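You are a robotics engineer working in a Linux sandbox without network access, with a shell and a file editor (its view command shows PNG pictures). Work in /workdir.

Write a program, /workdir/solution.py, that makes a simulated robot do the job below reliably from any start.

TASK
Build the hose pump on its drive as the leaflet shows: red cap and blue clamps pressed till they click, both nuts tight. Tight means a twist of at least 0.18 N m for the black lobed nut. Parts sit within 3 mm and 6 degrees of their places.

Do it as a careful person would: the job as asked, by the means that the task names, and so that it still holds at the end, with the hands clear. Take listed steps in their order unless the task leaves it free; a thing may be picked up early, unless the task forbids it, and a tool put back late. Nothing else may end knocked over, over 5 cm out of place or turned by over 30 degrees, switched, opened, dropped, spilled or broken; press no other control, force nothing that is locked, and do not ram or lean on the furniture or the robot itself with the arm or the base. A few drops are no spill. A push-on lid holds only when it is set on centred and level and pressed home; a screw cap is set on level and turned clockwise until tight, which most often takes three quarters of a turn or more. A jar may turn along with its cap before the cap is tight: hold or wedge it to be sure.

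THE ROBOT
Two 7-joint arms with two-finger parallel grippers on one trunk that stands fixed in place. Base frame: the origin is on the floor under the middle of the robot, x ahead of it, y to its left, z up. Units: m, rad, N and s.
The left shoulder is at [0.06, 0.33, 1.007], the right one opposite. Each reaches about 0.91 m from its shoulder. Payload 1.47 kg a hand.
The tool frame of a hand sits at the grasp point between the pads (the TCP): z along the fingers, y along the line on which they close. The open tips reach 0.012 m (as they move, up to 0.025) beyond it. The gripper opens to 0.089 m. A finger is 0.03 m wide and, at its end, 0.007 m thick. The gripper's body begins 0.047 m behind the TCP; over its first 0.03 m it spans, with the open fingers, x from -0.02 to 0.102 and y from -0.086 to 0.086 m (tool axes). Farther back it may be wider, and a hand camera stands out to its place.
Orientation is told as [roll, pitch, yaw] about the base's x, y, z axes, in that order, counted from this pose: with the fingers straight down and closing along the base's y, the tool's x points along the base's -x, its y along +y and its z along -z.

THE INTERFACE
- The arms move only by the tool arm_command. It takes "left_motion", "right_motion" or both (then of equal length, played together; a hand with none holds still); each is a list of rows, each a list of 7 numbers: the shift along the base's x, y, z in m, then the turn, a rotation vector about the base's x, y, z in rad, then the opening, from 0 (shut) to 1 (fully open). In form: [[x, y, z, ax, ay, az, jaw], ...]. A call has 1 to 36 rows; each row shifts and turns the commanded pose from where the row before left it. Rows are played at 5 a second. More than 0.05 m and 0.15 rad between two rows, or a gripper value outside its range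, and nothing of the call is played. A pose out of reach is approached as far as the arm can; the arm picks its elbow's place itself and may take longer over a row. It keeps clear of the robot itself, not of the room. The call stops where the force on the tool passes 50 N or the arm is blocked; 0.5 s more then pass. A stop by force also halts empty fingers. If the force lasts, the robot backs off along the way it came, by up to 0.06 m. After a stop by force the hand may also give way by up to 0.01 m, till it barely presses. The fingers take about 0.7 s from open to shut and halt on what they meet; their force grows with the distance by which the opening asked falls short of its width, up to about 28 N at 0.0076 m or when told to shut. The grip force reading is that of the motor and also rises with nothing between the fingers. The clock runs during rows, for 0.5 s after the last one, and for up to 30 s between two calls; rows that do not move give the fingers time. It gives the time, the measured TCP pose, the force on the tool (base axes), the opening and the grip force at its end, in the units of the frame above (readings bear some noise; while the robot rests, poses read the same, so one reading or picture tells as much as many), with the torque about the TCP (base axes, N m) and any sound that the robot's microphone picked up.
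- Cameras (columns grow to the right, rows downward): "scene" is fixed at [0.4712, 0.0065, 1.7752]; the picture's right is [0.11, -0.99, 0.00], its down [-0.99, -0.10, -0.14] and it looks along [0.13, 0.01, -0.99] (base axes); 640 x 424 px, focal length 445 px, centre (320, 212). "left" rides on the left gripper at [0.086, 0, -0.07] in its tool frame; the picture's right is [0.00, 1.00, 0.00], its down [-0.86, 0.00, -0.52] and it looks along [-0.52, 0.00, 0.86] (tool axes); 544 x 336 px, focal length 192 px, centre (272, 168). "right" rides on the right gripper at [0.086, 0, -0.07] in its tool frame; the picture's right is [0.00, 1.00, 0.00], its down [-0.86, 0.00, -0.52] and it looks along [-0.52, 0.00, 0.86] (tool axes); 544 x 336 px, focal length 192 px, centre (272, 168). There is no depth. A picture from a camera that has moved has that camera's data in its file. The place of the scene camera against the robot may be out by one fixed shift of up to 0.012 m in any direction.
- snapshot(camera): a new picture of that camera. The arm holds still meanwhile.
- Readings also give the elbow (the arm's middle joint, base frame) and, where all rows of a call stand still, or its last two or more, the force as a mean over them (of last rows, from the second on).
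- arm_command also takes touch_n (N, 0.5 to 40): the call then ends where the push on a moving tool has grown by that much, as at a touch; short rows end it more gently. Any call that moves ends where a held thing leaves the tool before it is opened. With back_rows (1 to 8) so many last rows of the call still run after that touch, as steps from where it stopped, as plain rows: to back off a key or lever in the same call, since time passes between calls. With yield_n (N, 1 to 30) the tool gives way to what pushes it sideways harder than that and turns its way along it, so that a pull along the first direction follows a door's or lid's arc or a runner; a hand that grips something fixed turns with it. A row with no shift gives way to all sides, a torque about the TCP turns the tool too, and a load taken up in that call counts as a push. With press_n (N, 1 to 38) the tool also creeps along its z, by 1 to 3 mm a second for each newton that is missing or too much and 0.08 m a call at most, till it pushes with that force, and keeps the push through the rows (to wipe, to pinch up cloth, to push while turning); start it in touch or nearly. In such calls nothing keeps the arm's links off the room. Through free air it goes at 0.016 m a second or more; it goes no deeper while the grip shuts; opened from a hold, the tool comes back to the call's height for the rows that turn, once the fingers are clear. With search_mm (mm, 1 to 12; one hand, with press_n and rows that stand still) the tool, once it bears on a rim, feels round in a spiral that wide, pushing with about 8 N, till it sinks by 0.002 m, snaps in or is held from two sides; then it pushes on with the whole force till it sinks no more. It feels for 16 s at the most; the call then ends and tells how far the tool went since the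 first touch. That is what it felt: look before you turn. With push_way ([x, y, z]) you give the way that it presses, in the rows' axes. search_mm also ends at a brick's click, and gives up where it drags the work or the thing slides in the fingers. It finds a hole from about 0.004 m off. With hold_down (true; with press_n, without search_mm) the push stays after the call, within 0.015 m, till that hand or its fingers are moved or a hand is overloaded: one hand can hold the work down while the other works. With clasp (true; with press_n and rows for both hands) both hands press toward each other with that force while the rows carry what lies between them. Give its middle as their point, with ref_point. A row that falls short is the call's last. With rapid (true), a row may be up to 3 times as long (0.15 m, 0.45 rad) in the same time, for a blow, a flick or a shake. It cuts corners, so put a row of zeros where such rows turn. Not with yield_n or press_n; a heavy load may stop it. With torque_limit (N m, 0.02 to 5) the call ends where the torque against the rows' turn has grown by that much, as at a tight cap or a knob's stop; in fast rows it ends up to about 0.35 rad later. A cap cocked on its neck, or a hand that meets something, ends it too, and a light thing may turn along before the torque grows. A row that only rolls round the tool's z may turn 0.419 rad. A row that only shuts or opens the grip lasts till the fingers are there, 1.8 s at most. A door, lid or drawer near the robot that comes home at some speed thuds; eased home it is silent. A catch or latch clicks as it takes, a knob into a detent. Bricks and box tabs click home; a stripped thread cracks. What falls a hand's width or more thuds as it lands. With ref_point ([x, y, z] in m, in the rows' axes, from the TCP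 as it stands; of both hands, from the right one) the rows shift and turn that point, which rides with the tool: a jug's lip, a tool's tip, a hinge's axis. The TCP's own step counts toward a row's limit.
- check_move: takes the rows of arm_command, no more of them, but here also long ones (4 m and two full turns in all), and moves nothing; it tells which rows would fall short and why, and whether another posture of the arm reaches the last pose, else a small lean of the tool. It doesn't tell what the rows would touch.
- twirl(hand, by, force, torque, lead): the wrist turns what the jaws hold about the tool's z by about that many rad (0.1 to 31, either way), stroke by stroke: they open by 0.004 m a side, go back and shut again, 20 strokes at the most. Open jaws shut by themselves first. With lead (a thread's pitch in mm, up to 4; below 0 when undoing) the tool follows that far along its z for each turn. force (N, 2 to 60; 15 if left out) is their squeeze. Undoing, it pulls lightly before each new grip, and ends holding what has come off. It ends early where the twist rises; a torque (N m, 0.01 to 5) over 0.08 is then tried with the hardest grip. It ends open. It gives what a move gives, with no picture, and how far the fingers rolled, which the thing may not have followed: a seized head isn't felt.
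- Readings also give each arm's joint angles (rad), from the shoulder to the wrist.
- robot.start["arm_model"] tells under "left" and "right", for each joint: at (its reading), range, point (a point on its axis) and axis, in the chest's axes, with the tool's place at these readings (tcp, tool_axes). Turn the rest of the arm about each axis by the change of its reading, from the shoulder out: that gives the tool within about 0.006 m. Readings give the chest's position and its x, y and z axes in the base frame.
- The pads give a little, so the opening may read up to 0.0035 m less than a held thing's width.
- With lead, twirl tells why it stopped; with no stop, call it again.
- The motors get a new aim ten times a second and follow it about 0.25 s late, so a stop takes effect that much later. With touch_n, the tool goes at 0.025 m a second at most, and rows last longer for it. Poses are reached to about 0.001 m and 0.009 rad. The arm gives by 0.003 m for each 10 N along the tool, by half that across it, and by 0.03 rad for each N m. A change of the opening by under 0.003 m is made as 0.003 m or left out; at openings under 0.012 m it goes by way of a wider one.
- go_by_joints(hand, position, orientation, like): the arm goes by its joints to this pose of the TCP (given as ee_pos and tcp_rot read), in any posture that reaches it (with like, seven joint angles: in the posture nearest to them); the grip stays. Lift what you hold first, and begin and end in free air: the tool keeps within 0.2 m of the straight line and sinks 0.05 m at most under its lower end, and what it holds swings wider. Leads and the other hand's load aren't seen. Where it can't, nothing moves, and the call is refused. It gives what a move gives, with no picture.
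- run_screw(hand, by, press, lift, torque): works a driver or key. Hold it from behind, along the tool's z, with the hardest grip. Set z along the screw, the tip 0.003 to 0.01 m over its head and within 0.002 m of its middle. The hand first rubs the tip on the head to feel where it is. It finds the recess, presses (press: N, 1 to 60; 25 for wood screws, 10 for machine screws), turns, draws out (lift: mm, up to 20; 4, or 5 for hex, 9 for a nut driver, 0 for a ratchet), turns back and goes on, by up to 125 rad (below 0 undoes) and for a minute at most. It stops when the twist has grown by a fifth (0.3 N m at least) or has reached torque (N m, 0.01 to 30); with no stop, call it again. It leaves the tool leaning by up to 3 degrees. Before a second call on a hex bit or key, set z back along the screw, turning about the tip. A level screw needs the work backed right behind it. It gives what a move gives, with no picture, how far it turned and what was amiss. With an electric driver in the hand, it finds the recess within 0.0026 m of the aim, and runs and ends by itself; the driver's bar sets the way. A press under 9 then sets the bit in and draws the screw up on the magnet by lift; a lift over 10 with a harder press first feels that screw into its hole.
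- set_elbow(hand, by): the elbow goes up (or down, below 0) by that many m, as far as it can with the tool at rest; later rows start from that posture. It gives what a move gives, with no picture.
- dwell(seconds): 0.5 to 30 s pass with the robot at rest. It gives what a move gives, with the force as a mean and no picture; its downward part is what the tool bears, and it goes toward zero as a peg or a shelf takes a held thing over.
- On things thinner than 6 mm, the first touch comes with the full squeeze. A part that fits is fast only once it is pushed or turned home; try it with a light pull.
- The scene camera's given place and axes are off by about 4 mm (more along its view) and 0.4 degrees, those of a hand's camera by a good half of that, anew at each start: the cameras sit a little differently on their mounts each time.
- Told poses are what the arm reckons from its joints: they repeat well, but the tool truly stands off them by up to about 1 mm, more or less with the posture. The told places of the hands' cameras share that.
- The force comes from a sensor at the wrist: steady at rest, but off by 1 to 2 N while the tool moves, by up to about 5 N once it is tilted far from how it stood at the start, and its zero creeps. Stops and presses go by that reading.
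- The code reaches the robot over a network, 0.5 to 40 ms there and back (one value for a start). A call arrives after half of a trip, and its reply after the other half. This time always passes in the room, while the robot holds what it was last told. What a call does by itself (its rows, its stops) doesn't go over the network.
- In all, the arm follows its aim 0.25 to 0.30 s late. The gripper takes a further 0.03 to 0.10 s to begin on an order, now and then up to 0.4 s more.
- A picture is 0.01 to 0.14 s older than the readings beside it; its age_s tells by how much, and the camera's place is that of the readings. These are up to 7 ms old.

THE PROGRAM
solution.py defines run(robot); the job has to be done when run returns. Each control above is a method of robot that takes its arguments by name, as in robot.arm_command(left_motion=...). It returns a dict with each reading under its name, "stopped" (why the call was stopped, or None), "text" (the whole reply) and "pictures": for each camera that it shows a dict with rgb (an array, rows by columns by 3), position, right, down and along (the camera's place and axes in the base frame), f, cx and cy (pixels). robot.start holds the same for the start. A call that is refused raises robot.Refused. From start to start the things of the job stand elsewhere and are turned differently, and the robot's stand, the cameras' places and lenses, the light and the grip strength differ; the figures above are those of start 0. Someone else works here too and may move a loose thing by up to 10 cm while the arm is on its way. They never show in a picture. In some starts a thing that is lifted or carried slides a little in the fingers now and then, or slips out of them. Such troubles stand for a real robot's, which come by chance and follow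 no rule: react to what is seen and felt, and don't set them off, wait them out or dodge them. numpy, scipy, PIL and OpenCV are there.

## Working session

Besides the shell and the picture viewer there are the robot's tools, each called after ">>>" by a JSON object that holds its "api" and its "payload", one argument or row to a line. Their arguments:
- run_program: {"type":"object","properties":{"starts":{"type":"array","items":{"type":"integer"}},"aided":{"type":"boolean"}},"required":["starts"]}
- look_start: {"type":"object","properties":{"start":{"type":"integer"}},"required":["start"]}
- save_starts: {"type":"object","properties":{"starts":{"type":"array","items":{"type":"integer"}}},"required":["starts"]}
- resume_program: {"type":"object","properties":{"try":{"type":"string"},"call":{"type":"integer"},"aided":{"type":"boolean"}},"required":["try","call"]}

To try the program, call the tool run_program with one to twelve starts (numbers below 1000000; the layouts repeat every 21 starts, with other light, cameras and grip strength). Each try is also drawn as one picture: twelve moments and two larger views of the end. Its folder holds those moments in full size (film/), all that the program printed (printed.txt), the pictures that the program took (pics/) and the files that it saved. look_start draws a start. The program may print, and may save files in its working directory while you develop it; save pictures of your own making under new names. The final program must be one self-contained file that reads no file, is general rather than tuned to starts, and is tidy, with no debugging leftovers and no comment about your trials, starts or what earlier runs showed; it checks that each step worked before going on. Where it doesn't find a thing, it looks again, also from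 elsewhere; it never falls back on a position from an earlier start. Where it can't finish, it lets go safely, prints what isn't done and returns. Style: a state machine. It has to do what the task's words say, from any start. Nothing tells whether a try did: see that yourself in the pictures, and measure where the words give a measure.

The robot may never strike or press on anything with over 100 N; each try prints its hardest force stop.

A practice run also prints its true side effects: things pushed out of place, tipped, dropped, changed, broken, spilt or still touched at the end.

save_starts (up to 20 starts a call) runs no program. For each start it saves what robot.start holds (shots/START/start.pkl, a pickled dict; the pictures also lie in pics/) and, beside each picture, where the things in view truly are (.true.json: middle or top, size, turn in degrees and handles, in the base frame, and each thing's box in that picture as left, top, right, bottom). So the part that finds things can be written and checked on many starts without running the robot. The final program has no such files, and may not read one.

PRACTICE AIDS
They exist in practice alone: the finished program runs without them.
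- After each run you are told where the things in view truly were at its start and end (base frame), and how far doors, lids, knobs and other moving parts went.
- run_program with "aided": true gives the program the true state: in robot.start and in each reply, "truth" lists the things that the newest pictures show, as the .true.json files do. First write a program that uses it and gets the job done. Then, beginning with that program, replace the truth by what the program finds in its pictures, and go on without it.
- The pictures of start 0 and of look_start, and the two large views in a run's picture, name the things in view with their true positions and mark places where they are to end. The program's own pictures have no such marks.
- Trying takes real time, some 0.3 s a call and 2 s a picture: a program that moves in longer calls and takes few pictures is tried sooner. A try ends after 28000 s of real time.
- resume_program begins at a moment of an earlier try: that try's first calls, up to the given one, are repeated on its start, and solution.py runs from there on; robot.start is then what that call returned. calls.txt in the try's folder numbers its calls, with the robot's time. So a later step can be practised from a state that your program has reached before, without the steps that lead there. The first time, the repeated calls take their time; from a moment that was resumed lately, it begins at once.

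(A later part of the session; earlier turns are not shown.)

```bash
cd /workdir; cat src/h_job.py; cat tmp/build.py tmp/dev_tail.py tmp/x1.py
```

```text
# ---------------------------------------------------------------- the job, as a state machine

MOUNT_FREE = slack(3, 3, 3, 0.4, 0.4, 0.4)


class Job:
    """Each state is a method that returns the next state."""

    def __init__(self, robot):
        self.robot = robot
        self.left, self.right = Arm(robot, "left"), Arm(robot, "right")
        self.bench = Bench(self.left, self.right)
        self.scene_mount, self.drive_placed = Pose(), False
        self.plan, self.doubted, self.setbacks = None, [], 0

    def run(self, state=None):
        state = state or self.survey
        while state:
            state = state()

    @property
    def step(self):
        return next((step for step in STEPS if step not in self.bench.built), None)

    def take_turn(self, arm):
        (self.right if arm is self.left else self.left).park()
        return arm

    # finding things

    def survey(self):
        bench = self.bench
        self.left.park()
        self.right.park()
        picture = self.robot.snapshot(camera="scene")["pictures"]["scene"]
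        axes = np.array([picture["right"], picture["down"], picture["along"]]).T
        view = View(picture, Pose(Rotation.from_matrix(axes).as_matrix(), picture["position"]), self.scene_mount)
        self.scene = view
        if bench.leaflet is None:
            bench.front, bench.leaflet = find_front(view), find_leaflet(view)
            bench.drive = find_things(view, DRIVE, WORK_LOW, WORK_HIGH, [bench.leaflet])[0]
        bench.observe(view, WORK_LOW, WORK_HIGH, self.doubted)
        return self.choose

    def look_round(self, arm, hover, opening, quarters):
        """Pictures from a pose, with the hand rolled by quarter turns and last unrolled."""
        points = self.bench.points()
        for rise in np.arange(0, 0.1, 0.02):
            pose = arm.pulled_in(hover.shifted(UP * rise))
            def free(angle):
                return (abs(arm.twist(pose) - angle) < MAX_TWIST
                        and all(arm.room(spun(pose, angle * share), opening, points) > 6 * MM for share in (0.5, 1)))
            angles = sorted((angle for angle in (-QUARTER, QUARTER, -HALF, HALF) if free(angle) and free(angle / 2)),
                            key=lambda angle: (abs(angle), abs(arm.twist(pose) - angle)))[:quarters]
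            if angles:
                break
        angles = sorted(angles, key=abs)[::-1] + [0.0]
        arm.opening = opening
        arm.travel(spun(pose, angles[0]) if pose.lean > 3.1 else pose)
        if pose.lean <= 3.1:
            arm.spin(angles[0])
        views = [arm.look()]
        for before, angle in zip(angles, angles[1:]):
            arm.spin(angle - before)
            views.append(arm.look())
        return views

    def refine(self, arm, views, thing, lean=0.0):
        """Fits a thing to several views. The first time, that also shows how the camera sits on this hand."""
        others = self.bench.solids(without=thing)
        free = slack(4, 4, 2, lean, lean, 4)
        mount_free = FIXED if arm.calibrated or len(views) < 3 else MOUNT_FREE
        spreads = (2, 1.5, 1, 1, 1) if arm.calibrated else (6, 4, 3, 2, 1.5, 1, 1, 1)
        thing.pose, thing.score = fit(views, *thing.solid, free, others, spreads, mount_free=mount_free)
        if mount_free is not FIXED and thing.score > SEEN:
            arm.mount, arm.calibrated = views[0].mount, True
        return thing.score > 0.3

    def locate_drive(self, views):
        """Measures the drive, and the rotor on it, from the left hand."""
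        bench, drive = self.bench, self.bench.drive
        others = bench.solids(without=drive)
        pose, support = fit(views[-1:], *drive.solid, slack(10, 10, 1, 0, 0, 4), others, (10, 6, 4, 3, 2, 1.5, 1))
        if support < 0.4:
            near = drive.middle[:2]
            found = find_things(views[-1], DRIVE, near - 0.25, near + 0.25, [bench.leaflet])
            if not found:
                raise Setback("the drive is not where it was")
            pose = found[0].pose
        drive.pose = Pose.level(*pose.t[:2], BENCH_Z, pose.yaw)
        self.refine(self.left, views, drive, lean=0.2)
        if self.step and self.step.on_rotor:
            rotor = drive.pose @ bench.built[STEPS[0]]
            others = [thing.solid for thing in bench.assembly() if thing.kind is not ROTOR]
            rotor, _ = fit(views, ROTOR.prisms, rotor, slack(0.5, 0.5, 0.3, 0, 0, 4), others)
            bench.built[STEPS[0]] = drive.pose.inverse() @ rotor

    def measure_drive(self):
        arm, drive = self.take_turn(self.left), self.bench.drive
        over = at_height(drive.pose.t[:2], TRAVEL_Z + 0.03)
        hover = arm.pulled_in(tool_pose(over, bearing(over - arm.shoulder)))
        views = self.look_round(arm, hover, JAW, 1 if arm.calibrated else 3)
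        self.locate_drive(views)
        fit([self.scene], *drive.solid, FIXED, self.bench.solids(without=drive), (6, 4, 3, 2, 1.5, 1),
            mount_free=slack(8, 8, 3, 0.1, 0.1, 0.3)) if not self.drive_placed and self.scene.mount is self.scene_mount else None
        return self.place_drive

    # deciding

    def choose(self):
        if not self.left.calibrated:
            return self.measure_drive
        if not self.drive_placed:
            return self.place_drive
        if self.step is None:
            return self.finish
        self.plan = self.bench.plan_for(self.step)
        if self.plan is None:
            raise Setback(f"no way to fetch the {self.step.kind.name}")
        return self.approach

    def place_drive(self):
        bench = self.bench
        if bench.within_reach(bench.drive.pose, 0.69):
            self.drive_placed = True
            return self.choose
        shift, in_way = bench.drive_shift()
        if in_way:
            lane = [bench.drive.hull + shift * share for share in (0.33, 0.67, 1)]
            self.plan = next(bench.moves(in_way[0], [self.left, self.right], False, lane))
        else:
            self.plan = Plan(bench.drive, bench.grips(bench.drive, [self.left], [0, 10, 20, 30, 38, 45])[0],
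                             bench.drive.pose.shifted(shift))
        return self.approach

    # taking and leaving

    def approach(self):
        plan, bench = self.plan, self.bench
        thing, grip, arm = plan.thing, plan.grip, self.take_turn(plan.grip.arm)
        expected = thing.pose
        views = self.look_round(arm, grip.tool.shifted(UP * HOVER), grip.width + GAP_TO_TAKE, 1 if arm.calibrated else 2)
        if thing is bench.drive:
            self.locate_drive(views)
        else:
            near = thing.middle[:2]
            bench.observe(views[-1], near - 0.14, near + 0.14)
            if thing not in bench.loose:
                if bench.missing(thing.kind):
                    self.doubted.append(thing.middle)
                    return self.survey
                return self.choose
            self.refine(arm, views, thing)
        plan.grip = grip = grip.renewed(thing)
        if bench.ease(arm, grip.tool, grip.width + GAP_TO_TAKE, bench.points(without=thing), 2 * MM, 0) is None:
            return self.choose
        return self.grasp

    def grasp(self):
        thing, grip, arm = self.plan.thing, self.plan.grip, self.plan.grip.arm
        depth = np.ptp(thing.hull[:, 2]) - thing.kind.tips * thing.upright + 5 * MM
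        arm.move(arm.pulled_in(grip.tool.shifted(UP * HOVER)), grip.tool.shifted(UP * depth), step=0.02)
        if arm.lower([(arm.pose.t[2] - grip.tool.t[2], 4 * MM)], touch=6):
            raise Setback(f"the fingers met something at the {thing.kind.name}")
        arm.set_jaws(0)
        if abs(arm.width + 1.5 * MM - grip.width) > 3.5 * MM:
            raise Setback(f"the fingers missed the {thing.kind.name}")
        grip.shut_on(thing, arm.pose)
        arm.load = grip
        if thing is self.bench.drive:
            return self.drag
        self.bench.loose.remove(thing)
        self.first_hold = arm.own_view(arm.look())
        arm.move(arm.pose.shifted(UP * 0.03), step=0.015)
        return self.set_down if self.plan.seat is None else self.align

    def drag(self):
        arm, drive = self.left, self.bench.drive
        arm.move(arm.pose.shifted(at_height((self.plan.goal.t - drive.pose.t)[:2], 0.0)), step=5 * MM)
        drive.pose = drive.pose.shifted(at_height((arm.load.in_hand(arm.pose).pose.t - drive.pose.t)[:2], 0.0))
        arm.release(GAP_TO_TAKE)
        arm.move(arm.pose.shifted(UP * 0.06), step=0.02)
        return self.measure_drive

    def set_down(self):
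        thing, grip, arm, goal = self.plan.thing, self.plan.grip, self.plan.grip.arm, self.plan.goal
        arm.travel(grip.tool_at(goal).shifted(UP * 0.03))
        self.check_hold([arm.look()])
        arm.move(grip.tool_at(goal).shifted(UP * 8 * MM), step=0.01)
        arm.lower([(12 * MM, 1 * MM)], touch=3)
        held = grip.in_hand(arm.pose)
        thing.pose = thing.kind.resting(goal.R, held.middle[:2])
        self.bench.loose.append(thing)
        arm.release(GAP_TO_TAKE)
        arm.move(arm.pose.shifted(UP * HOVER), step=0.02)
        return self.choose

    # building

    def check_hold(self, views):
        grip = self.plan.grip
        views = [grip.arm.own_view(view) for view in views]
        if grip.kind.radius > 0.03:
            grip.held, _ = fit(views, grip.kind.prisms, grip.held, slack(1, 0.3, 1, 0.5, 1, 2))

    def align(self):
        bench, arm, grip, step = self.bench, self.left, self.plan.grip, self.step
        seat = bench.seat(step, self.plan.seat)
        top = max(thing.hull[:, 2].max() for thing in bench.assembly())
        rise = top + 8 * MM - Thing(step.kind, seat).hull[:, 2].min()
        views = self.look_round(arm, grip.tool_at(seat).shifted(UP * rise), 0, 1)
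        self.locate_drive(views)
        self.check_hold(views)
        for _ in range(2):
            over = grip.tool_at(bench.seat(step, self.plan.seat)).shifted(UP * (step.entry + 5 * MM))
            arm.move(Pose(over.R, at_height(over.t[:2], arm.pose.t[2])), over, step=0.015)
            views.append(arm.look())
            self.locate_drive(views)
            self.check_hold(views[-1:])
        self.views = views
        arm.move(grip.tool_at(bench.seat(step, self.plan.seat)).shifted(UP * (step.entry + 4 * MM)))
        return self.insert

    def height(self):
        """How far the held part is over its seat."""
        return self.left.pose.t[2] - self.plan.grip.tool_at(self.bench.seat(self.step, self.plan.seat)).t[2]

    def insert(self):
        arm, step = self.left, self.step
        arm.lower([(self.height() - step.entry + 4 * MM, 1 * MM), (step.entry - 7 * MM, 3 * MM), (6 * MM, 1 * MM)], touch=5)
        if self.height() > 2.5 * MM and step.kind is not NUT:
            arm.play([np.zeros(6)] * 5, press_n=12, search_mm=3)
        if self.height() > 2.5 * MM and step.kind is not NUT:
            arm.lower([(self.height() + 2 * MM, 2 * MM)], touch=8)
        return {CAP: self.press, CLAMP: self.press, NUT: self.tighten}.get(step.kind, self.let_go)

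    def press(self):
        arm = self.left
        tool = arm.pose
        top = self.plan.grip.in_hand(tool).hull[:, 2].max()
        arm.release(GAP_TO_LEAVE)
        arm.move(Pose(tool.R, at_height(tool.t[:2], top + 0.03)), step=0.01)
        arm.set_jaws(0)
        arm.lower([(0.012, 1.5 * MM)], touch=3)
        arm.play([np.zeros(6)] * 15, press_n=36)
        return self.let_go

    def tighten(self):
        arm = self.left
        for _ in range(4):
            arm.note(self.robot.twirl(hand="left", by=31, force=15, torque=0.3, lead=1.0))
            break
        arm.load = None
        arm.opening = arm.width
        return self.let_go

    def let_go(self):
        bench, arm, step = self.bench, self.left, self.step
        if arm.load:
            arm.release(GAP_TO_LEAVE)
        bench.built[step] = bench.drive.pose.inverse() @ bench.seat(step, self.plan.seat)
        arm.move(arm.pose.shifted(UP * (0.06 if step.kind is ROTOR else 0.045)), step=0.015)
        arm.look()
        return self.choose

    def finish(self):
        self.left.park()
        self.right.park()


def run(robot):
    Job(robot).run()
import sys, glob, pickle, base64, zlib, re, argparse
ap=argparse.ArgumentParser(); ap.add_argument('--final',action='store_true'); ap.add_argument('--resume',nargs=2); ap.add_argument('--stop',default='False'); ap.add_argument('--verbose',action='store_true'); ap.add_argument('--extra'); ap.add_argument('--out',default='/workdir/solution.py')
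a=ap.parse_args()
src=''.join(open(f).read() for f in sorted(glob.glob('/workdir/src/[a-z]_*.py')))
if not a.final:
    job=src[src.index('class Job'):]
    names=set(re.findall(r'self\.(\w+)\b(?!\()',job))&set(re.findall(r'    def (\w+)\(self\)',job))-{'step'}
    head=f"\nSTATE_NAMES={sorted(names)}\nVERBOSE={a.verbose}\nSTOP=lambda job,name: {a.stop}\n"
    if a.resume:
        d=glob.glob(f'/workdir/runs/{int(a.resume[0]):03d}_*')[0]; n,name,b=pickle.load(open(d+'/check.pkl','rb'))[int(a.resume[1])]
        head+=f"RESUME_CALL={n}\nRESUME_STATE={name!r}\nRESUME={base64.b64encode(zlib.compress(b))!r}\n"; print('try',d.split('/')[-1],'call',n,name)
    else: head+="RESUME_CALL=0\nRESUME=None\n"
    src+=head+open('/workdir/tmp/dev_tail.py').read().replace('\nEXTRA\n','\n'+(open(a.extra).read() if a.extra else '')+'\n')
compile(src,'solution.py','exec'); open(a.out,'w').write(src); print(len(src.split('\n')),'lines')

# ================================================================ development tail
import pickle, io, base64, sys, time, traceback, zlib
np.set_printoptions(precision=2, suppress=True, linewidth=200)
G = globals()
KINDS = {k.name: k for k in (DRIVE, LEAFLET, BENCH) + PARTS}
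class Rob:
    def __init__(s, robot, n=0):
        s.r, s.n, s.start, s.Refused, s.t, s.truth, s.job = robot, n, robot.start, robot.Refused, 0, robot.start.get('truth'), None
    def __getattr__(s, name):
        f = getattr(s.r, name)
        def call(**kw):
            s.n += 1
            r = f(**kw)
            s.t = r.get('time', s.t)
            if r.get('truth'): s.truth = r['truth']
            opts = {k: v for k, v in kw.items() if not k.endswith('_motion')}
            hand = 'right' if 'right_motion' in kw or kw.get('hand') == 'right' else 'left'
            if name == 'snapshot':
                for c, p in r['pictures'].items(): p['call'] = s.n
            extra = [l for l in r['text'].split('\n') if l and not any(l.startswith(k) for k in ('left_', 'right_', 'time', 'chest'))]
            if name != 'snapshot' and (VERBOSE or opts or r['stopped']):
                rows = kw.get(hand + '_motion')
                print(f"   [{s.n}] {s.t:.0f}s {hand[0]} {name if rows is None else len(rows)} {opts if name!='go_by_joints' else ''} p={np.array(r[hand+'_ee_pos'])*1000} F={np.array(r[hand+'_contact_force'])} w={r[hand+'_width']*1000:.1f}", ' | '.join(extra)[:420])
            return r
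        return call
class Pk(pickle.Pickler):
    def persistent_id(s, o):
        if isinstance(o, Kind): return ('kind', o.name)
        if isinstance(o, Step): return ('step', STEPS.index(o))
        if isinstance(o, Rob): return ('robot',)
        if isinstance(o, Prism): return ('prism', [l / MM for l in o.loops], o.z0 / MM, o.z1 / MM)
        if isinstance(o, type) and G.get(o.__name__) is o and o.__module__ == Pose.__module__: return ('class', o.__name__)
    def reducer_override(s, o):
        if isinstance(o, View):
            return (dict, ([('is_view', 1), ('call', o.picture.get('call')), ('cam', {k: v for k, v in o.picture.items() if k != 'rgb'}), ('told', o.told), ('mount', o.mount), ('screens', o.screens)],))
        return NotImplemented
class Un(pickle.Unpickler):
    def persistent_load(s, p):
        if p[0] == 'prism': return Prism(p[1][0], p[2], p[3], [h[::-1] for h in p[1][1:]])
        return {'kind': lambda: KINDS[p[1]], 'step': lambda: STEPS[p[1]], 'robot': lambda: s.robot, 'class': lambda: G[p[1]]}[p[0]]()
def dumps(o):
    b = io.BytesIO(); Pk(b).dump(o); return b.getvalue()
def loads(b, robot=None):
    u = Un(io.BytesIO(b)); u.robot = robot; return u.load()
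def show(p): return f"({p.t[0]*1000:.1f} {p.t[1]*1000:.1f} {p.t[2]*1000:.1f} y{p.yaw/DEG:.1f})"
def delta(a, b): return f"[{(b.t-a.t)*1000} {a.turn_to(b)/DEG}]"
RECORD = []
_look = Arm.look
def look(self):
    v = _look(self); job = self.robot.job
    RECORD.append(dumps(dict(view=v, arm=self.name, tool=self.pose, width=self.width, load=self.load and (self.load.kind, self.load.held), state=job.dev_state, step=job.step, things=job.bench.things(), thing=job.plan and job.plan.thing)))
    return v
Arm.look = look
STATES = [n for n in STATE_NAMES]
def wrap_state(name):
    f = getattr(Job, name)
    def g(self, *a):
        rob = self.robot; rob.job = self; self.dev_state = name
        CHECK.append((rob.n, name, dumps(self)))
        p = self.plan
        info = f"{p.thing.kind.name} {show(p.thing.pose)} {p.grip.arm.name} tilt {p.grip.tilt/DEG:.0f} twist {p.grip.arm.twist(p.grip.tool)/DEG:.0f} -> {'seat' if p.seat is not None else show(p.goal)}" if p and name == 'approach' else ''
        if name not in ('choose',): print(f"#{len(CHECK)-1} call {rob.n} t={rob.t:.0f} {name} {info}", flush=True)
        if STOP(self, name): raise SystemExit
        return f(self, *a)
    g.__name__ = name
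    setattr(Job, name, g)
CHECK = []
for _n in STATES: wrap_state(_n)
EXTRA
def run(robot):
    rob = Rob(robot, RESUME_CALL); t0 = time.time()
    try:
        if RESUME:
            job = loads(zlib.decompress(base64.b64decode(RESUME)), rob); job.left.note(robot.start) if 'left_ee_pos' in robot.start else None
            rob.job = job
            job.run(getattr(job, RESUME_STATE))
        else:
            Job(rob).run()
    except SystemExit:
        pass
    except Exception:
        traceback.print_exc(file=sys.stdout)
    print('calls', rob.n, 'sim', rob.t, 'real', round(time.time() - t0))
    pickle.dump(CHECK, open('check.pkl', 'wb')); pickle.dump(RECORD, open('record.pkl', 'wb'))
_ld=Job.locate_drive
def ld(self,views):
    _ld(self,views); b=self.bench; d=b.drive; o=b.solids(without=d)
    singles=[fit([v],*d.solid,slack(4,4,2,.2,.2,4),o,(1.5,1,1,1))[0] for v in views[-3:]]
    print('      drive',show(d.pose),f'{d.score:.2f} lean {d.pose.lean/DEG:.2f} singles',*[(s.t-d.pose.t)*1000 for s in singles], 'rotor '+show(b.built[STEPS[0]]) if STEPS[0] in b.built else '')
Job.locate_drive=ld
_rf=Job.refine
def rf(self,arm,views,thing,lean=0.0):
    c=arm.calibrated; p=thing.pose; r=_rf(self,arm,views,thing,lean)
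    if thing.kind is not DRIVE: print('      refine',show(thing.pose),f'{thing.score:.2f}',delta(p,thing.pose))
    if arm.calibrated and not c: print('      mount',delta(Pose(),arm.mount))
    return r
Job.refine=rf
_ch=Job.check_hold
def ch(self,views):
    g=self.plan.grip; h=g.held
    out=[]
    for v in ([self.first_hold] if isinstance(self.first_hold,View) else [])+[g.arm.own_view(v) for v in views]:
        p,s=fit([v],g.kind.prisms,h,slack(2,1,2,1,3,3)); out.append(delta(h,p)+f'{s:.2f}')
    _ch(self,views)
    print('      hold',*out)
Job.check_hold=ch
_h=Job.height
def hh(self):
    h=_h(self); t=self.plan.grip.tool_at(self.bench.seat(self.step,self.plan.seat)); print('      off seat',delta(t,self.left.pose)); return h
Job.height=hh
```

```bash
cd /workdir; cat runs/010_start10/printed.txt | cut -c1-330; cat tmp/lib.py tmp/t5.py
```

```text
#0 call 0 t=0 survey 
   [1] 4s l go_by_joints  p=[ 195.9  705.7 1006.8] F=[0.  0.1 0.2] w=88.8 
   [2] 7s r go_by_joints  p=[ 195.9 -706.5 1007.2] F=[ 0.3 -0.3  0.3] w=88.8 
#2 call 3 t=7 measure_drive 
      mount [[2.25 1.05 5.62] [ 0.62 -0.33 -0.59]]
      drive (674.8 189.3 739.3 y12.2) 0.61 lean 0.57 singles [-0.06 -0.13  0.07] [ 0.23 -0.09  0.06] [-0.69  0.64 -0.7 ] 
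#3 call 9 t=28 place_drive 
#5 call 9 t=28 approach rotor (575.0 390.9 740.0 y22.7) left tilt 0 twist 16 -> seat
      refine (569.1 391.7 738.4 y24.8) 0.65 [[-1.26 -0.18 -1.57] [ 0.   -0.    0.25]]
#6 call 13 t=34 grasp 
   [15] 38s l 8 {'touch_n': 6} p=[569.3 391.9 772.3] F=[ 0.  -0.2  0.2] w=34.0 left joints allow a turn about the tool's z of: [4.014, -3.491]
#7 call 18 t=41 align 
      drive (674.2 189.7 739.2 y12.1) 0.57 lean 0.40 singles [ 0.12  0.38 -0.18] [-0.28 -0.11 -0.08] 
      hold [[-0.54  1.13  0.22] [ 0.96  0.32 -1.09]]0.57 [[-0.87  1.06  0.2 ] [ 0.58  0.46 -0.43]]0.64 [[-0.56  1.08  0.3 ] [ 0.66  0.4  -0.44]]0.54
      drive (674.1 189.7 739.1 y12.4) 0.58 lean 0.64 singles [ 0.33 -0.49  0.1 ] [-0.18  0.04 -0.07] [-0.57  0.16 -0.24] 
      hold [[ 0.21  0.05 -0.14] [0.18 0.5  0.15]]0.60 [[0.23 0.07 0.03] [ 0.14 -0.   -0.21]]0.53
      drive (674.0 189.8 739.1 y12.3) 0.58 lean 0.44 singles [-0.11 -0.19 -0.04] [-0.5  -0.03 -0.32] [-0.26  0.17 -0.12] 
      hold [[ 0.01 -0.02 -0.18] [0.09 0.46 0.3 ]]0.60 [[0.03 0.   0.01] [ 0.03 -0.14 -0.16]]0.54
#8 call 27 t=52 insert 
      off seat [[-0.58 -0.25 58.04] [-0.06  0.17  0.02]]
   [28] 59s l 30 {'touch_n': 5} p=[674.1 190.5 832.1] F=[ 0.5 -1.7  0.7] w=17.9 left joints allow a turn about the tool's z of: [3.84, -2.967] | stopped in row 30 (left hand): the force on the tool changed by as much as was asked; the commanded pose now lies on the row's line, as far along as the tool got
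      off seat [[ 0.02 -0.65  1.04] [-0.03  0.05  0.08]]
      off seat [[ 0.02 -0.65  1.04] [-0.03  0.05  0.08]]
#9 call 28 t=59 let_go 
#11 call 31 t=62 approach roller (443.8 267.0 740.0 y3.7) left tilt 0 twist -2 -> seat
      refine (439.9 267.1 739.6 y6.6) 0.75 [[ 0.25  0.25 -0.35] [-0.   -0.    0.21]]
#12 call 35 t=69 grasp 
   [37] 73s l 5 {'touch_n': 6} p=[439.9 267.8 769.5] F=[-0.2 -0.1  0.3] w=34.7 left joints allow a turn about the tool's z of: [3.142, -3.142]
#13 call 40 t=76 align 
      drive (674.6 190.0 739.5 y11.9) 0.55 lean 0.67 singles [-0.65  0.62 -0.68] [ 0.35  0.04 -0.08] rotor (-0.1 0.6 58.6 y-1.0)
      hold [[-2.38  1.03  1.71] [ 0.33  0.9  -0.08]]0.54 [[-3.17  1.01  2.36] [ 0.58  1.09 -0.06]]0.67 [[-2.1   1.07  1.67] [ 0.3   1.84 -0.18]]0.59
      drive (674.8 189.6 739.5 y12.0) 0.55 lean 0.66 singles [ 0.15 -0.25  0.36] [ 0.12  0.35 -0.12] [ 0.15  0.03 -0.13] rotor (-0.1 0.9 58.7 y-1.3)
      hold [[-2.38  1.03  1.71] [ 0.33  0.9  -0.08]]0.54 [[-2.48  1.11  1.9 ] [ 0.07  1.35 -0.06]]0.60
      drive (674.8 189.6 739.4 y11.9) 0.56 lean 0.68 singles [ 0.16  0.39 -0.06] [ 0.19  0.08 -0.07] [-0.04  0.09 -0.12] rotor (-0.0 0.9 58.7 y-1.3)
      hold [[-2.38  1.03  1.71] [ 0.33  0.9  -0.08]]0.54 [[-2.66  1.12  2.08] [0.05 1.32 0.03]]0.60
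#14 call 49 t=86 insert 
      off seat [[-0.5   0.44 31.34] [ 0.06 -0.22  0.09]]
   [50] 92s l 21 {'touch_n': 5} p=[690.7 213.8 834.7] F=[0.  0.1 1.3] w=19.6 left joints allow a turn about the tool's z of: [4.538, -2.269] | stopped in row 21 (left hand): the force on the tool changed by as much as was asked; the commanded pose now lies on the row's line, as far along as the tool got
      off seat [[0.1  0.54 1.34] [ 0.06 -0.22 -0.02]]
      off seat [[0.1  0.54 1.34] [ 0.06 -0.22 -0.02]]
#15 call 50 t=92 let_go 
#17 call 53 t=95 approach roller (453.9 331.2 740.0 y4.8) left tilt 0 twist 5 -> seat
      refine (454.6 332.1 739.7 y0.7) 0.72 [[-0.46  0.33 -0.33] [-0.    0.   -1.27]]
#18 call 57 t=103 grasp 
   [59] 107s l 5 {'touch_n': 6} p=[454.9 332.1 769.4] F=[0.  0.  0.5] w=35.7 left joints allow a turn about the tool's z of: [3.142, -3.142]
#19 call 62 t=110 align 
      drive (674.8 190.5 739.8 y12.1) 0.58 lean 0.74 singles [ 0.23 -0.67  0.19] [-0.25  0.32 -0.52] rotor (0.2 -0.4 58.7 y-1.2)
      hold [[-2.09  1.03  2.27] [0.28 1.27 0.04]]0.58 [[-2.74  0.93  2.73] [ 0.44  0.87 -0.33]]0.69 [[-2.54  1.01  2.43] [ 0.39  0.37 -0.22]]0.64
      drive (674.3 190.6 739.7 y12.2) 0.57 lean 0.73 singles [ 0.73 -0.8   0.34] [ 0.21  0.21 -0.38] [-0.61  0.07 -0.14] rotor (0.1 -0.6 58.8 y-1.6)
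      hold [[-2.09  1.03  2.27] [0.28 1.27 0.04]]0.58 [[-2.45  1.04  2.45] [ 0.57  0.82 -0.25]]0.64
      drive (674.1 190.6 739.6 y12.2) 0.60 lean 0.69 singles [ 0.43  0.17 -0.31] [-0.39  0.03 -0.07] [-0.27  0.12 -0.03] rotor (0.0 -0.6 58.7 y-1.8)
      hold [[-2.09  1.03  2.27] [0.28 1.27 0.04]]0.58 [[-2.42  1.02  2.45] [ 0.56  1.05 -0.25]]0.65
#20 call 71 t=120 insert 
      off seat [[ 1.07  0.51 31.67] [ 0.54 -0.22  0.06]]
   [72] 125s l 21 {'touch_n': 5} p=[650.3 206.4 835.5] F=[-0.3  0.1  0.8] w=19.6 left joints allow a turn about the tool's z of: [3.142, -4.014] | stopped in row 21 (left hand): the force on the tool changed by as much as was asked; the commanded pose now lies on the row's line, as far along as the tool got
      off seat [[0.77 0.41 1.47] [ 0.49 -0.19 -0.06]]
      off seat [[0.77 0.41 1.47] [ 0.49 -0.19 -0.06]]
#21 call 72 t=125 let_go 
calls 75 sim 128.3 real 119
import pickle, sys, json, glob, time
from PIL import Image
for _f in sorted(glob.glob('/workdir/src/[a-z]_*.py')): exec(compile(open(_f).read(),_f,'exec'))
np.set_printoptions(precision=4,suppress=True,linewidth=160)
def grid(ims,cols,out='/workdir/tmp/v.png'):
    ims=list(ims)
    while len(ims)%cols: ims.append(np.zeros_like(ims[0]))
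    Image.fromarray(np.vstack([np.hstack(ims[i:i+cols]) for i in range(0,len(ims),cols)])).save(out)
def told_of(p): return Pose(Rotation.from_matrix(np.array([p["right"], p["down"], p["along"]], float).T).as_matrix(), p["position"])
def overlay(view,items,size=500,pad=1.25,text=None,others=(),focus=None):
    uvs=[]
    for shape,pose in items:
        e=Edges(view,shape,pose,[it for it in items if it[1] is not pose]+list(others)); uvs.append(view.project(pose(e.points)))
    a=np.vstack(uvs if focus is None else [uvs[k] for k in focus])
    if len(a)==0: a=np.array([[0,0],[544,336.]])
    c=(a.min(0)+a.max(0))/2; h=(a.max(0)-a.min(0)).max()/2*pad+2; s=size/(2*h)
    M=np.array([[s,0,size/2-s*c[0]],[0,s,size/2-s*c[1]]])
    im=cv2.warpAffine(view.rgb,M,(size,size),flags=cv2.INTER_CUBIC)
    for k,uv in enumerate(uvs):
        for p in uv: cv2.circle(im,tuple(np.round(((p-c)*s+size/2)*16).astype(int)),12,[(0,255,0),(255,0,255),(0,255,255)][k%3],-1,cv2.LINE_AA,4)
    if text: cv2.putText(im,text,(4,14),0,0.5,(255,255,0),1)
    return im
KIND={'pump drive':DRIVE,'cream pump track':TRACK,'black pump rotor':ROTOR,'orange roller':ROLLER,'silver rotor plate':PLATE,'clear pump cover':COVER,'red rotor cap':CAP,'blue tube clamp':CLAMP,'black lobed nut':NUT}
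OFF={DRIVE:4,TRACK:-7.3,COVER:-7.5}
def true_things(T):
    out=[]
    for t in T:
        if t['name'] not in KIND: continue
        k=KIND[t['name']]
        out.append(Thing(k,Pose.level(*t['centre'][:2],.74,t['yaw']*DEG+(HALF if k is CLAMP else 0))@Pose(t=(0,OFF.get(k,0)*MM,0))))
        out[-1].raw=t
    return out
def shot(s,cam='scene'):
    st=pickle.load(open(f'/workdir/shots/{s}/start.pkl','rb')); p=st['pictures'][cam]
    T={}
    for c in ['scene','left','right']:
        for t in json.load(open(f'/workdir/shots/{s}/pics/000_{c}.true.json'))['things']: T[(t['name'],tuple(t['centre']))]=t
    return st,View(p,told_of(p)),true_things(T.values())
exec(open('/workdir/tmp/lib.py').read())
def bench_of(s):
    st,v,T=shot(s)
    class R: start=st
    B=Bench(Arm(R,'left'),Arm(R,'right'))
    a,b,c,d=pickle.load(open(f'/workdir/shots/{s}/leaf.pkl','rb'))
    B.leaflet=Thing(LEAFLET,Pose(a,b)); B.front=Pose(c,d); B.drive=[t for t in T if t.kind is DRIVE][0]; B.loose=[t for t in T if t.kind is not DRIVE]
    return B
for s in map(int,sys.argv[1:]):
    B=bench_of(s); t0=time.time(); out=[]; worst=0
    if not B.within_reach(B.drive.pose,0.69):
        for it in range(8):
            shift,way=B.drive_shift()
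            if shift is None: out.append('NOSHIFT'); break
            if not way:
                g=B.grips(B.drive,[B.left],[0,10,20,30,38,45])
                out.append(f'drag{(shift[:2]*100).round().astype(int)} t{g[0].tilt/DEG:.0f}' if g else 'NOGRIP'); B.drive.pose=B.drive.pose.shifted(shift); break
            lane=[B.drive.hull+shift*k for k in (.33,.66,1)]
            p=next(B.moves(way[0],[B.left,B.right],False,lane),None)
            if p is None: out.append('NOCLEAR '+way[0].kind.name); B.loose.remove(way[0]); continue
            out.append('clear-'+way[0].kind.name); way[0].pose=p.goal
    for step in STEPS:
        o=step.kind.name
        for it in range(4):
            t1=time.time(); p=B.plan_for(step); worst=max(worst,time.time()-t1)
            if p is None:
                o+=':FAIL'; B.built[step]=B.drive.pose.inverse()@B.seat(step); break
            if p.seat is not None:
                B.loose.remove(p.thing); B.built[step]=B.drive.pose.inverse()@p.goal; break
            o+=f':{p.grip.arm.name[0].upper()}{p.grip.tilt/DEG:.0f}'; p.thing.pose=p.goal
        if ':' in o: out.append(o)
    print(s,round(time.time()-t0),round(worst,1),' '.join(out),flush=True)
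```

View /workdir/start0/pics/000_scene.png

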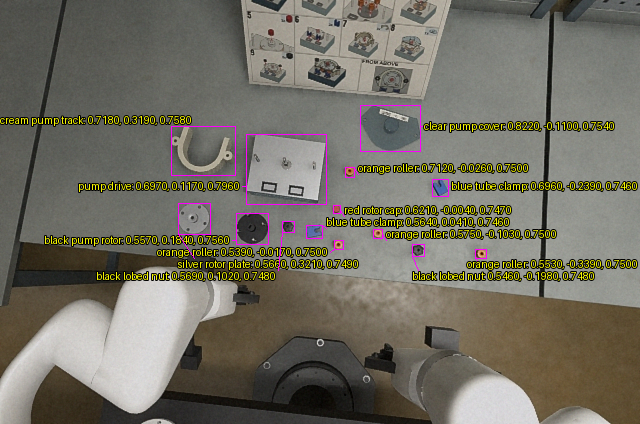

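```bash
cd /workdir; sed -i "s/for k in ('left_', 'right_', 'time', 'chest'))/for k in ('left_', 'right_', 'time', 'chest', 'left joints', 'right joints'))/" tmp/dev_tail.py; python tmp/build.py --extra tmp/x1.py --resume 10 21
```

```text
try 010_start10 call 72 let_go
1428 lines
```

>>> {"api": "resume_program", "payload": {
  "try": "010_start10",
  "call": 72,
  "aided": true
}}

```text
start 10: the program ran to its end; ended at 286 s after 95 calls; force stops 0; side effects: none; picture: runs/011_start10/film.png
truly, at the start (base frame, m): pump drive middle [0.675, 0.185, 0.796], turned 12.0 degrees; cream pump track middle [0.696, 0.382, 0.758], turned 102.0 degrees; black pump rotor middle [0.569, 0.391, 0.756], turned -156.0 degrees; orange roller middle [0.51, -0.006, 0.75], turned -92.0 degrees; orange roller middle [0.455, 0.332, 0.75], turned 170.0 degrees; orange roller middle [0.439, 0.267, 0.75], turned -17.0 degrees; orange roller middle [0.644, -0.221, 0.75], turned -35.0 degrees; silver rotor plate middle [0.601, 0.624, 0.749], turned -47.0 degrees; clear pump cover middle [0.687, -0.035, 0.754], turned 110.0 degrees; blue tube clamp middle [0.54, 0.228, 0.746], turned 140.0 degrees; black lobed nut middle [0.477, -0.079, 0.748], turned 16.0 degrees; blue tube clamp middle [0.46, 0.093, 0.746], turned 91.0 degrees; black lobed nut middle [0.524, 0.135, 0.748], turned -121.0 degrees; red rotor cap middle [0.547, -0.073, 0.747], turned -83.0 degrees
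truly, at the end (base frame, m): pump drive middle [0.675, 0.185, 0.796], turned 12.0 degrees; cream pump track middle [0.696, 0.382, 0.758], turned 102.0 degrees; black pump rotor middle [0.674, 0.189, 0.816], turned -170.0 degrees; orange roller middle [0.657, 0.166, 0.815], turned -17.0 degrees; orange roller middle [0.65, 0.206, 0.815], turned 136.0 degrees; orange roller middle [0.69, 0.213, 0.815], turned 48.0 degrees; orange roller middle [0.697, 0.173, 0.815], turned -33.0 degrees; silver rotor plate middle [0.674, 0.19, 0.834], turned -81.0 degrees; clear pump cover middle [0.687, -0.035, 0.754], turned 110.0 degrees; black lobed nut middle [0.477, -0.079, 0.748], turned 16.0 degrees; blue tube clamp middle [0.46, 0.093, 0.746], turned 91.0 degrees; black lobed nut middle [0.524, 0.135, 0.748], turned -121.0 degrees; red rotor cap middle [0.547, -0.073, 0.747], turned -83.0 degrees; pump leaflet middle [0.935, 0.381, 0.873], turned -76.0 degrees
6 27.03] [-0.1   0.09  0.19]]
   [138] 242s l 5 {'press_n': 12, 'search_mm': 3} p=[697.1 174.9 833. ] F=[0.1 0.  0.8] w=20.0 the left tool went since the first touch: [-0.0013, 0.0007, -0.001] | stopped in row 5 (left hand): it sank and bears again, or is held from two sides; the commanded pose is now the measured one
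      off seat [[-0.53  1.26 -0.07] [-1.27 -0.83 -0.1 ]]
#16 call 138 t=242 let_go 
#18 call 141 t=245 approach plate (609.5 625.4 740.0 y42.5) left tilt 0 twist 14 -> seat
#20 call 145 t=252 approach plate (600.9 624.7 740.0 y43.6) left tilt 0 twist 15 -> seat
      refine (600.6 624.8 739.7 y43.4) 0.70 [[-0.34  0.1  -0.34] [ 0.   -0.    0.02]]
#21 call 149 t=260 grasp 
   [151] 263s l 4 {'touch_n': 6} p=[600.5 624.7 771.4] F=[-0.1 -0.1  0.4] w=38.0 
#22 call 154 t=266 align 
      drive (674.1 189.8 739.0 y12.4) 0.58 lean 0.66 singles [ 0.51 -0.61  0.02] [-0.37  0.27 -0.  ] rotor (0.2 0.6 59.2 y-0.7)
      hold [[-1.84  0.99  1.16] [0.2  0.58 0.05]]0.65 [[-0.43  1.1   0.01] [0.89 0.46 0.77]]0.68 [[-0.79  1.    0.46] [-0.13  0.92 -1.  ]]0.53
      drive (674.0 189.9 739.0 y12.4) 0.58 lean 0.57 singles [ 0.48 -0.52 -0.19] [-0.31  0.09 -0.07] [-0.42  0.03 -0.29] rotor (0.3 0.5 59.0 y-0.8)
      hold [[-1.29 -0.07  0.97] [-0.32  0.03  0.47]]0.65 [[-0.22 -0.02  0.28] [-0.57  0.08 -0.79]]0.52
      drive (673.9 190.0 739.0 y12.4) 0.59 lean 0.65 singles [-0.15  0.07  0.  ] [-0.27 -0.   -0.22] [-0.19  0.15 -0.21] rotor (0.4 0.5 59.0 y-0.6)
      hold [[-1.1  -0.04  0.72] [ 0.01 -0.03  1.18]]0.65 [[ 0.09  0.05 -0.03] [ 0.19 -0.22 -1.18]]0.56
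#23 call 163 t=278 insert 
      off seat [[ 0.22 -0.37 31.9 ] [-0.5   0.05  0.04]]
   [164] 283s l 21 {'touch_n': 5} p=[674.4 190.4 857.1] F=[ 0.1 -0.2  0.7] w=22.1 stopped in row 21 (left hand): the force on the tool changed by as much as was asked; the commanded pose now lies on the row's line, as far along as the tool got
      off seat [[ 0.42 -0.37  0.4 ] [-0.36 -0.04  0.04]]
      off seat [[ 0.42 -0.37  0.4 ] [-0.36 -0.04  0.04]]
#24 call 164 t=283 let_go 
Traceback (most recent call last):
  File "solution.py", line 1419, in run
    job.run(getattr(job, RESUME_STATE))
    ~~~~~~~^^^^^^^^^^^^^^^^^^^^^^^^^^^^
  File "solution.py", line 1056, in run
    state = state()
  File "solution.py", line 1381, in g
    return f(self, *a)
  File "solution.py", line 1156, in choose
    raise Setback(f"no way to fetch the {self.step.kind.name}")
<run_path>.Setback: no way to fetch the cap
calls 167 sim 286.4 real 159
```

```bash
cd /workdir; cat runs/011_start10/printed.txt | cut -c1-300 | head -70
```

```text
#0 call 72 t=0 let_go 
#2 call 75 t=128 approach roller (511.8 -9.5 740.0 y1.7) left tilt 0 twist -6 -> seat
      refine (510.2 -6.6 739.6 y8.2) 0.71 [[ 0.52  0.08 -0.38] [-0.   -0.    0.11]]
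#3 call 79 t=135 grasp 
   [81] 139s l 5 {'touch_n': 6} p=[510.3  -6.3 769.2] F=[ 0.1 -0.1  0.4] w=35.7 
#4 call 84 t=142 align 
      drive (674.1 190.6 739.1 y12.3) 0.62 lean 0.51 singles [0.02 0.13 0.07] [ 0.13  0.15 -0.19] rotor (0.3 -0.6 58.8 y-1.7)
      hold [[-2.32  1.02  1.79] [ 0.54  1.37 -0.46]]0.63 [[-2.39  0.81  1.83] [ 1.53  1.68 -0.74]]0.72 [[-3.6   1.02  2.79] [ 0.41  0.69 -0.28]]0.67
      drive (674.2 190.6 739.0 y12.3) 0.59 lean 0.74 singles [-0.05  0.22  0.12] [ 0.07  0.27 -0.06] [ 0.   -0.03 -0.21] rotor (0.4 -0.5 58.9 y-1.6)
      hold [[-2.32  1.02  1.79] [ 0.54  1.37 -0.46]]0.63 [[-3.39  1.06  2.64] [ 0.34  0.91 -0.24]]0.64
      drive (674.1 190.5 739.0 y12.3) 0.58 lean 0.76 singles [ 0.14  0.39 -0.03] [ 0.07  0.07 -0.18] [-0.24 -0.13 -0.02] rotor (0.5 -0.6 59.0 y-1.9)
      hold [[-2.32  1.02  1.79] [ 0.54  1.37 -0.46]]0.63 [[-3.36  1.06  2.63] [ 0.32  1.   -0.17]]0.65
#5 call 93 t=152 insert 
      off seat [[ 0.44  0.19 31.51] [ 0.18 -0.09  0.17]]
   [94] 157s l 21 {'touch_n': 5} p=[658.6 165.5 834.2] F=[ 0.1 -0.2  1.1] w=20.0 stopped in row 21 (left hand): the force on the tool changed by as much as was asked; the commanded pose now lies on the row's line, as far along as the tool got
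      off seat [[0.94 0.49 2.01] [ 0.16 -0.33  0.17]]
      off seat [[0.94 0.49 2.01] [ 0.16 -0.33  0.17]]
#6 call 94 t=157 let_go 
#8 call 97 t=160 approach roller (645.2 -226.5 740.0 y-0.5) right tilt 0 twist 4 -> (530.0 -160.0 740.0 y15.0)
   [99] 167s l go_by_joints  p=[ 196.3  705.9 1006.8] F=[-0.2  0.1  0.5] w=24.8 
      refine (644.0 -220.6 738.3 y4.5) 0.79 [[-1.62  1.6  -1.71] [-0.   -0.   -0.14]]
      mount [[-1.7   0.7  -3.65] [0.17 0.   0.1 ]]
#9 call 105 t=178 grasp 
   [107] 182s r 5 {'touch_n': 6} p=[ 644.1 -220.2  767.8] F=[ 0.2 -0.1  0.6] w=36.1 
#10 call 110 t=186 set_down 
      hold [[-0.85  0.06  0.1 ] [-0.14 -0.08 -0.16]]0.55 [[-1.13  0.11  0.31] [-0.02 -0.25 -0.03]]0.63
   [114] 194s r 12 {'touch_n': 3} p=[ 531.2 -159.7  767.7] F=[-0.1 -0.6  0.5] w=20.0 stopped in row 12 (right hand): the force on the tool changed by as much as was asked; the commanded pose now lies on the row's line, as far along as the tool got
#12 call 116 t=197 approach roller (531.0 -159.8 740.0 y15.0) left tilt 0 twist 1 -> seat
   [118] 204s r go_by_joints  p=[ 196.6 -706.3 1006.7] F=[ 0.  -0.2  0.5] w=36.1 
      refine (530.8 -159.4 739.3 y17.6) 0.74 [[-0.31  0.67 -0.68] [ 0.   -0.    0.97]]
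#13 call 122 t=213 grasp 
   [124] 217s l 6 {'touch_n': 6} p=[ 530.6 -159.1  768.9] F=[ 0.1 -0.2  0.4] w=36.1 
#14 call 127 t=220 align 
      drive (674.0 189.9 738.7 y12.2) 0.61 lean 0.49 singles [ 0.48  0.35 -0.21] [-0.09  0.13  0.2 ] rotor (0.6 -0.6 59.0 y-1.0)
      hold [[-1.04  1.01  1.43] [ 0.46  1.2  -0.15]]0.57 [[-2.22  0.9   2.61] [ 0.43  1.52 -0.43]]0.65 [[-0.52  0.91  1.1 ] [ 1.61  2.29 -0.77]]0.72
      drive (673.8 189.8 738.8 y12.1) 0.57 lean 0.67 singles [ 0.72  0.35 -0.28] [0.19 0.16 0.14] [-0.13 -0.02  0.24] rotor (0.9 -0.8 59.1 y-1.2)
      hold [[-1.04  1.01  1.43] [ 0.46  1.2  -0.15]]0.57 [[-0.6   0.94  1.11] [ 1.38  2.09 -0.76]]0.70
      drive (673.7 189.8 738.9 y12.1) 0.56 lean 0.73 singles [0.34 0.12 0.07] [ 0.03 -0.06  0.18] [-0.29  0.2   0.15] rotor (1.1 -0.9 59.1 y-1.0)
      hold [[-1.04  1.01  1.43] [ 0.46  1.2  -0.15]]0.57 [[-0.62  0.95  1.15] [ 1.34  2.11 -0.71]]0.70
#15 call 136 t=231 insert 
      off seat [[ 0.47 -0.24 31.83] [-0.1   0.09  0.19]]
   [137] 234s l 21 {'touch_n': 5} p=[698.3 174.2 860.1] F=[-0.1  0.   0.5] w=20.0 stopped in row 10 (left hand): the force on the tool changed by as much as was asked; the commanded pose now lies on the row's line, as far along as the tool got
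      off seat [[ 0.67  0.56 27.03] [-0.1   0.09  0.19]]
   [138] 242s l 5 {'press_n': 12, 'search_mm': 3} p=[697.1 174.9 833. ] F=[0.1 0.  0.8] w=20.0 the left tool went since the first touch: [-0.0013, 0.0007, -0.001] | stopped in row 5 (left hand): it sank and bears again, or is held from two sides; the commanded pose is now the measured one
      off seat [[-0.53  1.26 -0.07] [-1.27 -0.83 -0.1 ]]
#16 call 138 t=242 let_go 
#18 call 141 t=245 approach plate (609.5 625.4 740.0 y42.5) left tilt 0 twist 14 -> seat
#20 call 145 t=252 approach plate (600.9 624.7 740.0 y43.6) left tilt 0 twist 15 -> seat
      refine (600.6 624.8 739.7 y43.4) 0.70 [[-0.34  0.1  -0.34] [ 0.   -0.    0.02]]
#21 call 149 t=260 grasp 
   [151] 263s l 4 {'touch_n': 6} p=[600.5 624.7 771.4] F=[-0.1 -0.1  0.4] w=38.0 
#22 call 154 t=266 align 
      drive (674.1 189.8 739.0 y12.4) 0.58 lean 0.66 singles [ 0.51 -0.61  0.02] [-0.37  0.27 -0.  ] rotor (0.2 0.6 59.2 y-0.7)
      hold [[-1.84  0.99  1.16] [0.2  0.58 0.05]]0.65 [[-0.43  1.1   0.01] [0.89 0.46 0.77]]0.68 [[-0.79  1.    0.46] [-0.13  0.92 -1.  ]]0.53
      drive (674.0 189.9 739.0 y12.4) 0.58 lean 0.57 singles [ 0.48 -0.52 -0.19] [-0.31  0.09 -0.07] [-0.42  0.03 -0.29] rotor (0.3 0.5 59.0 y-0.8)
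      hold [[-1.29 -0.07  0.97] [-0.32  0.03  0.47]]0.65 [[-0.22 -0.02  0.28] [-0.57  0.08 -0.79]]0.52
      drive (673.9 190.0 739.0 y12.4) 0.59 lean 0.65 singles [-0.15  0.07  0.  ] [-0.27 -0.   -0.22] [-0.19  0.15 -0.21] rotor (0.4 0.5 59.0 y-0.6)
      hold [[-1.1  -0.04  0.72] [ 0.01 -0.03  1.18]]0.65 [[ 0.09  0.05 -0.03] [ 0.19 -0.22 -1.18]]0.56
#23 call 163 t=278 insert 
      off seat [[ 0.22 -0.37 31.9 ] [-0.5   0.05  0.04]]
   [164] 283s l 21 {'touch_n': 5} p=[674.4 190.4 857.1] F=[ 0.1 -0.2  0.7] w=22.1 stopped in row 21 (left hand): the force on the tool changed by as much as was asked; the commanded pose now lies on the row's line, as far along as the tool got
      off seat [[ 0.42 -0.37  0.4 ] [-0.36 -0.04  0.04]]
      off seat [[ 0.42 -0.37  0.4 ] [-0.36 -0.04  0.04]]
#24 call 164 t=283 let_go 
Traceback (most recent call last):
  File "solution.py", line 1419, in run
    job.run(getattr(job, RESUME_STATE))
    ~~~~~~~^^^^^^^^^^^^^^^^^^^^^^^^^^^^
  File "solution.py", line 1056, in run
    state = state()
```

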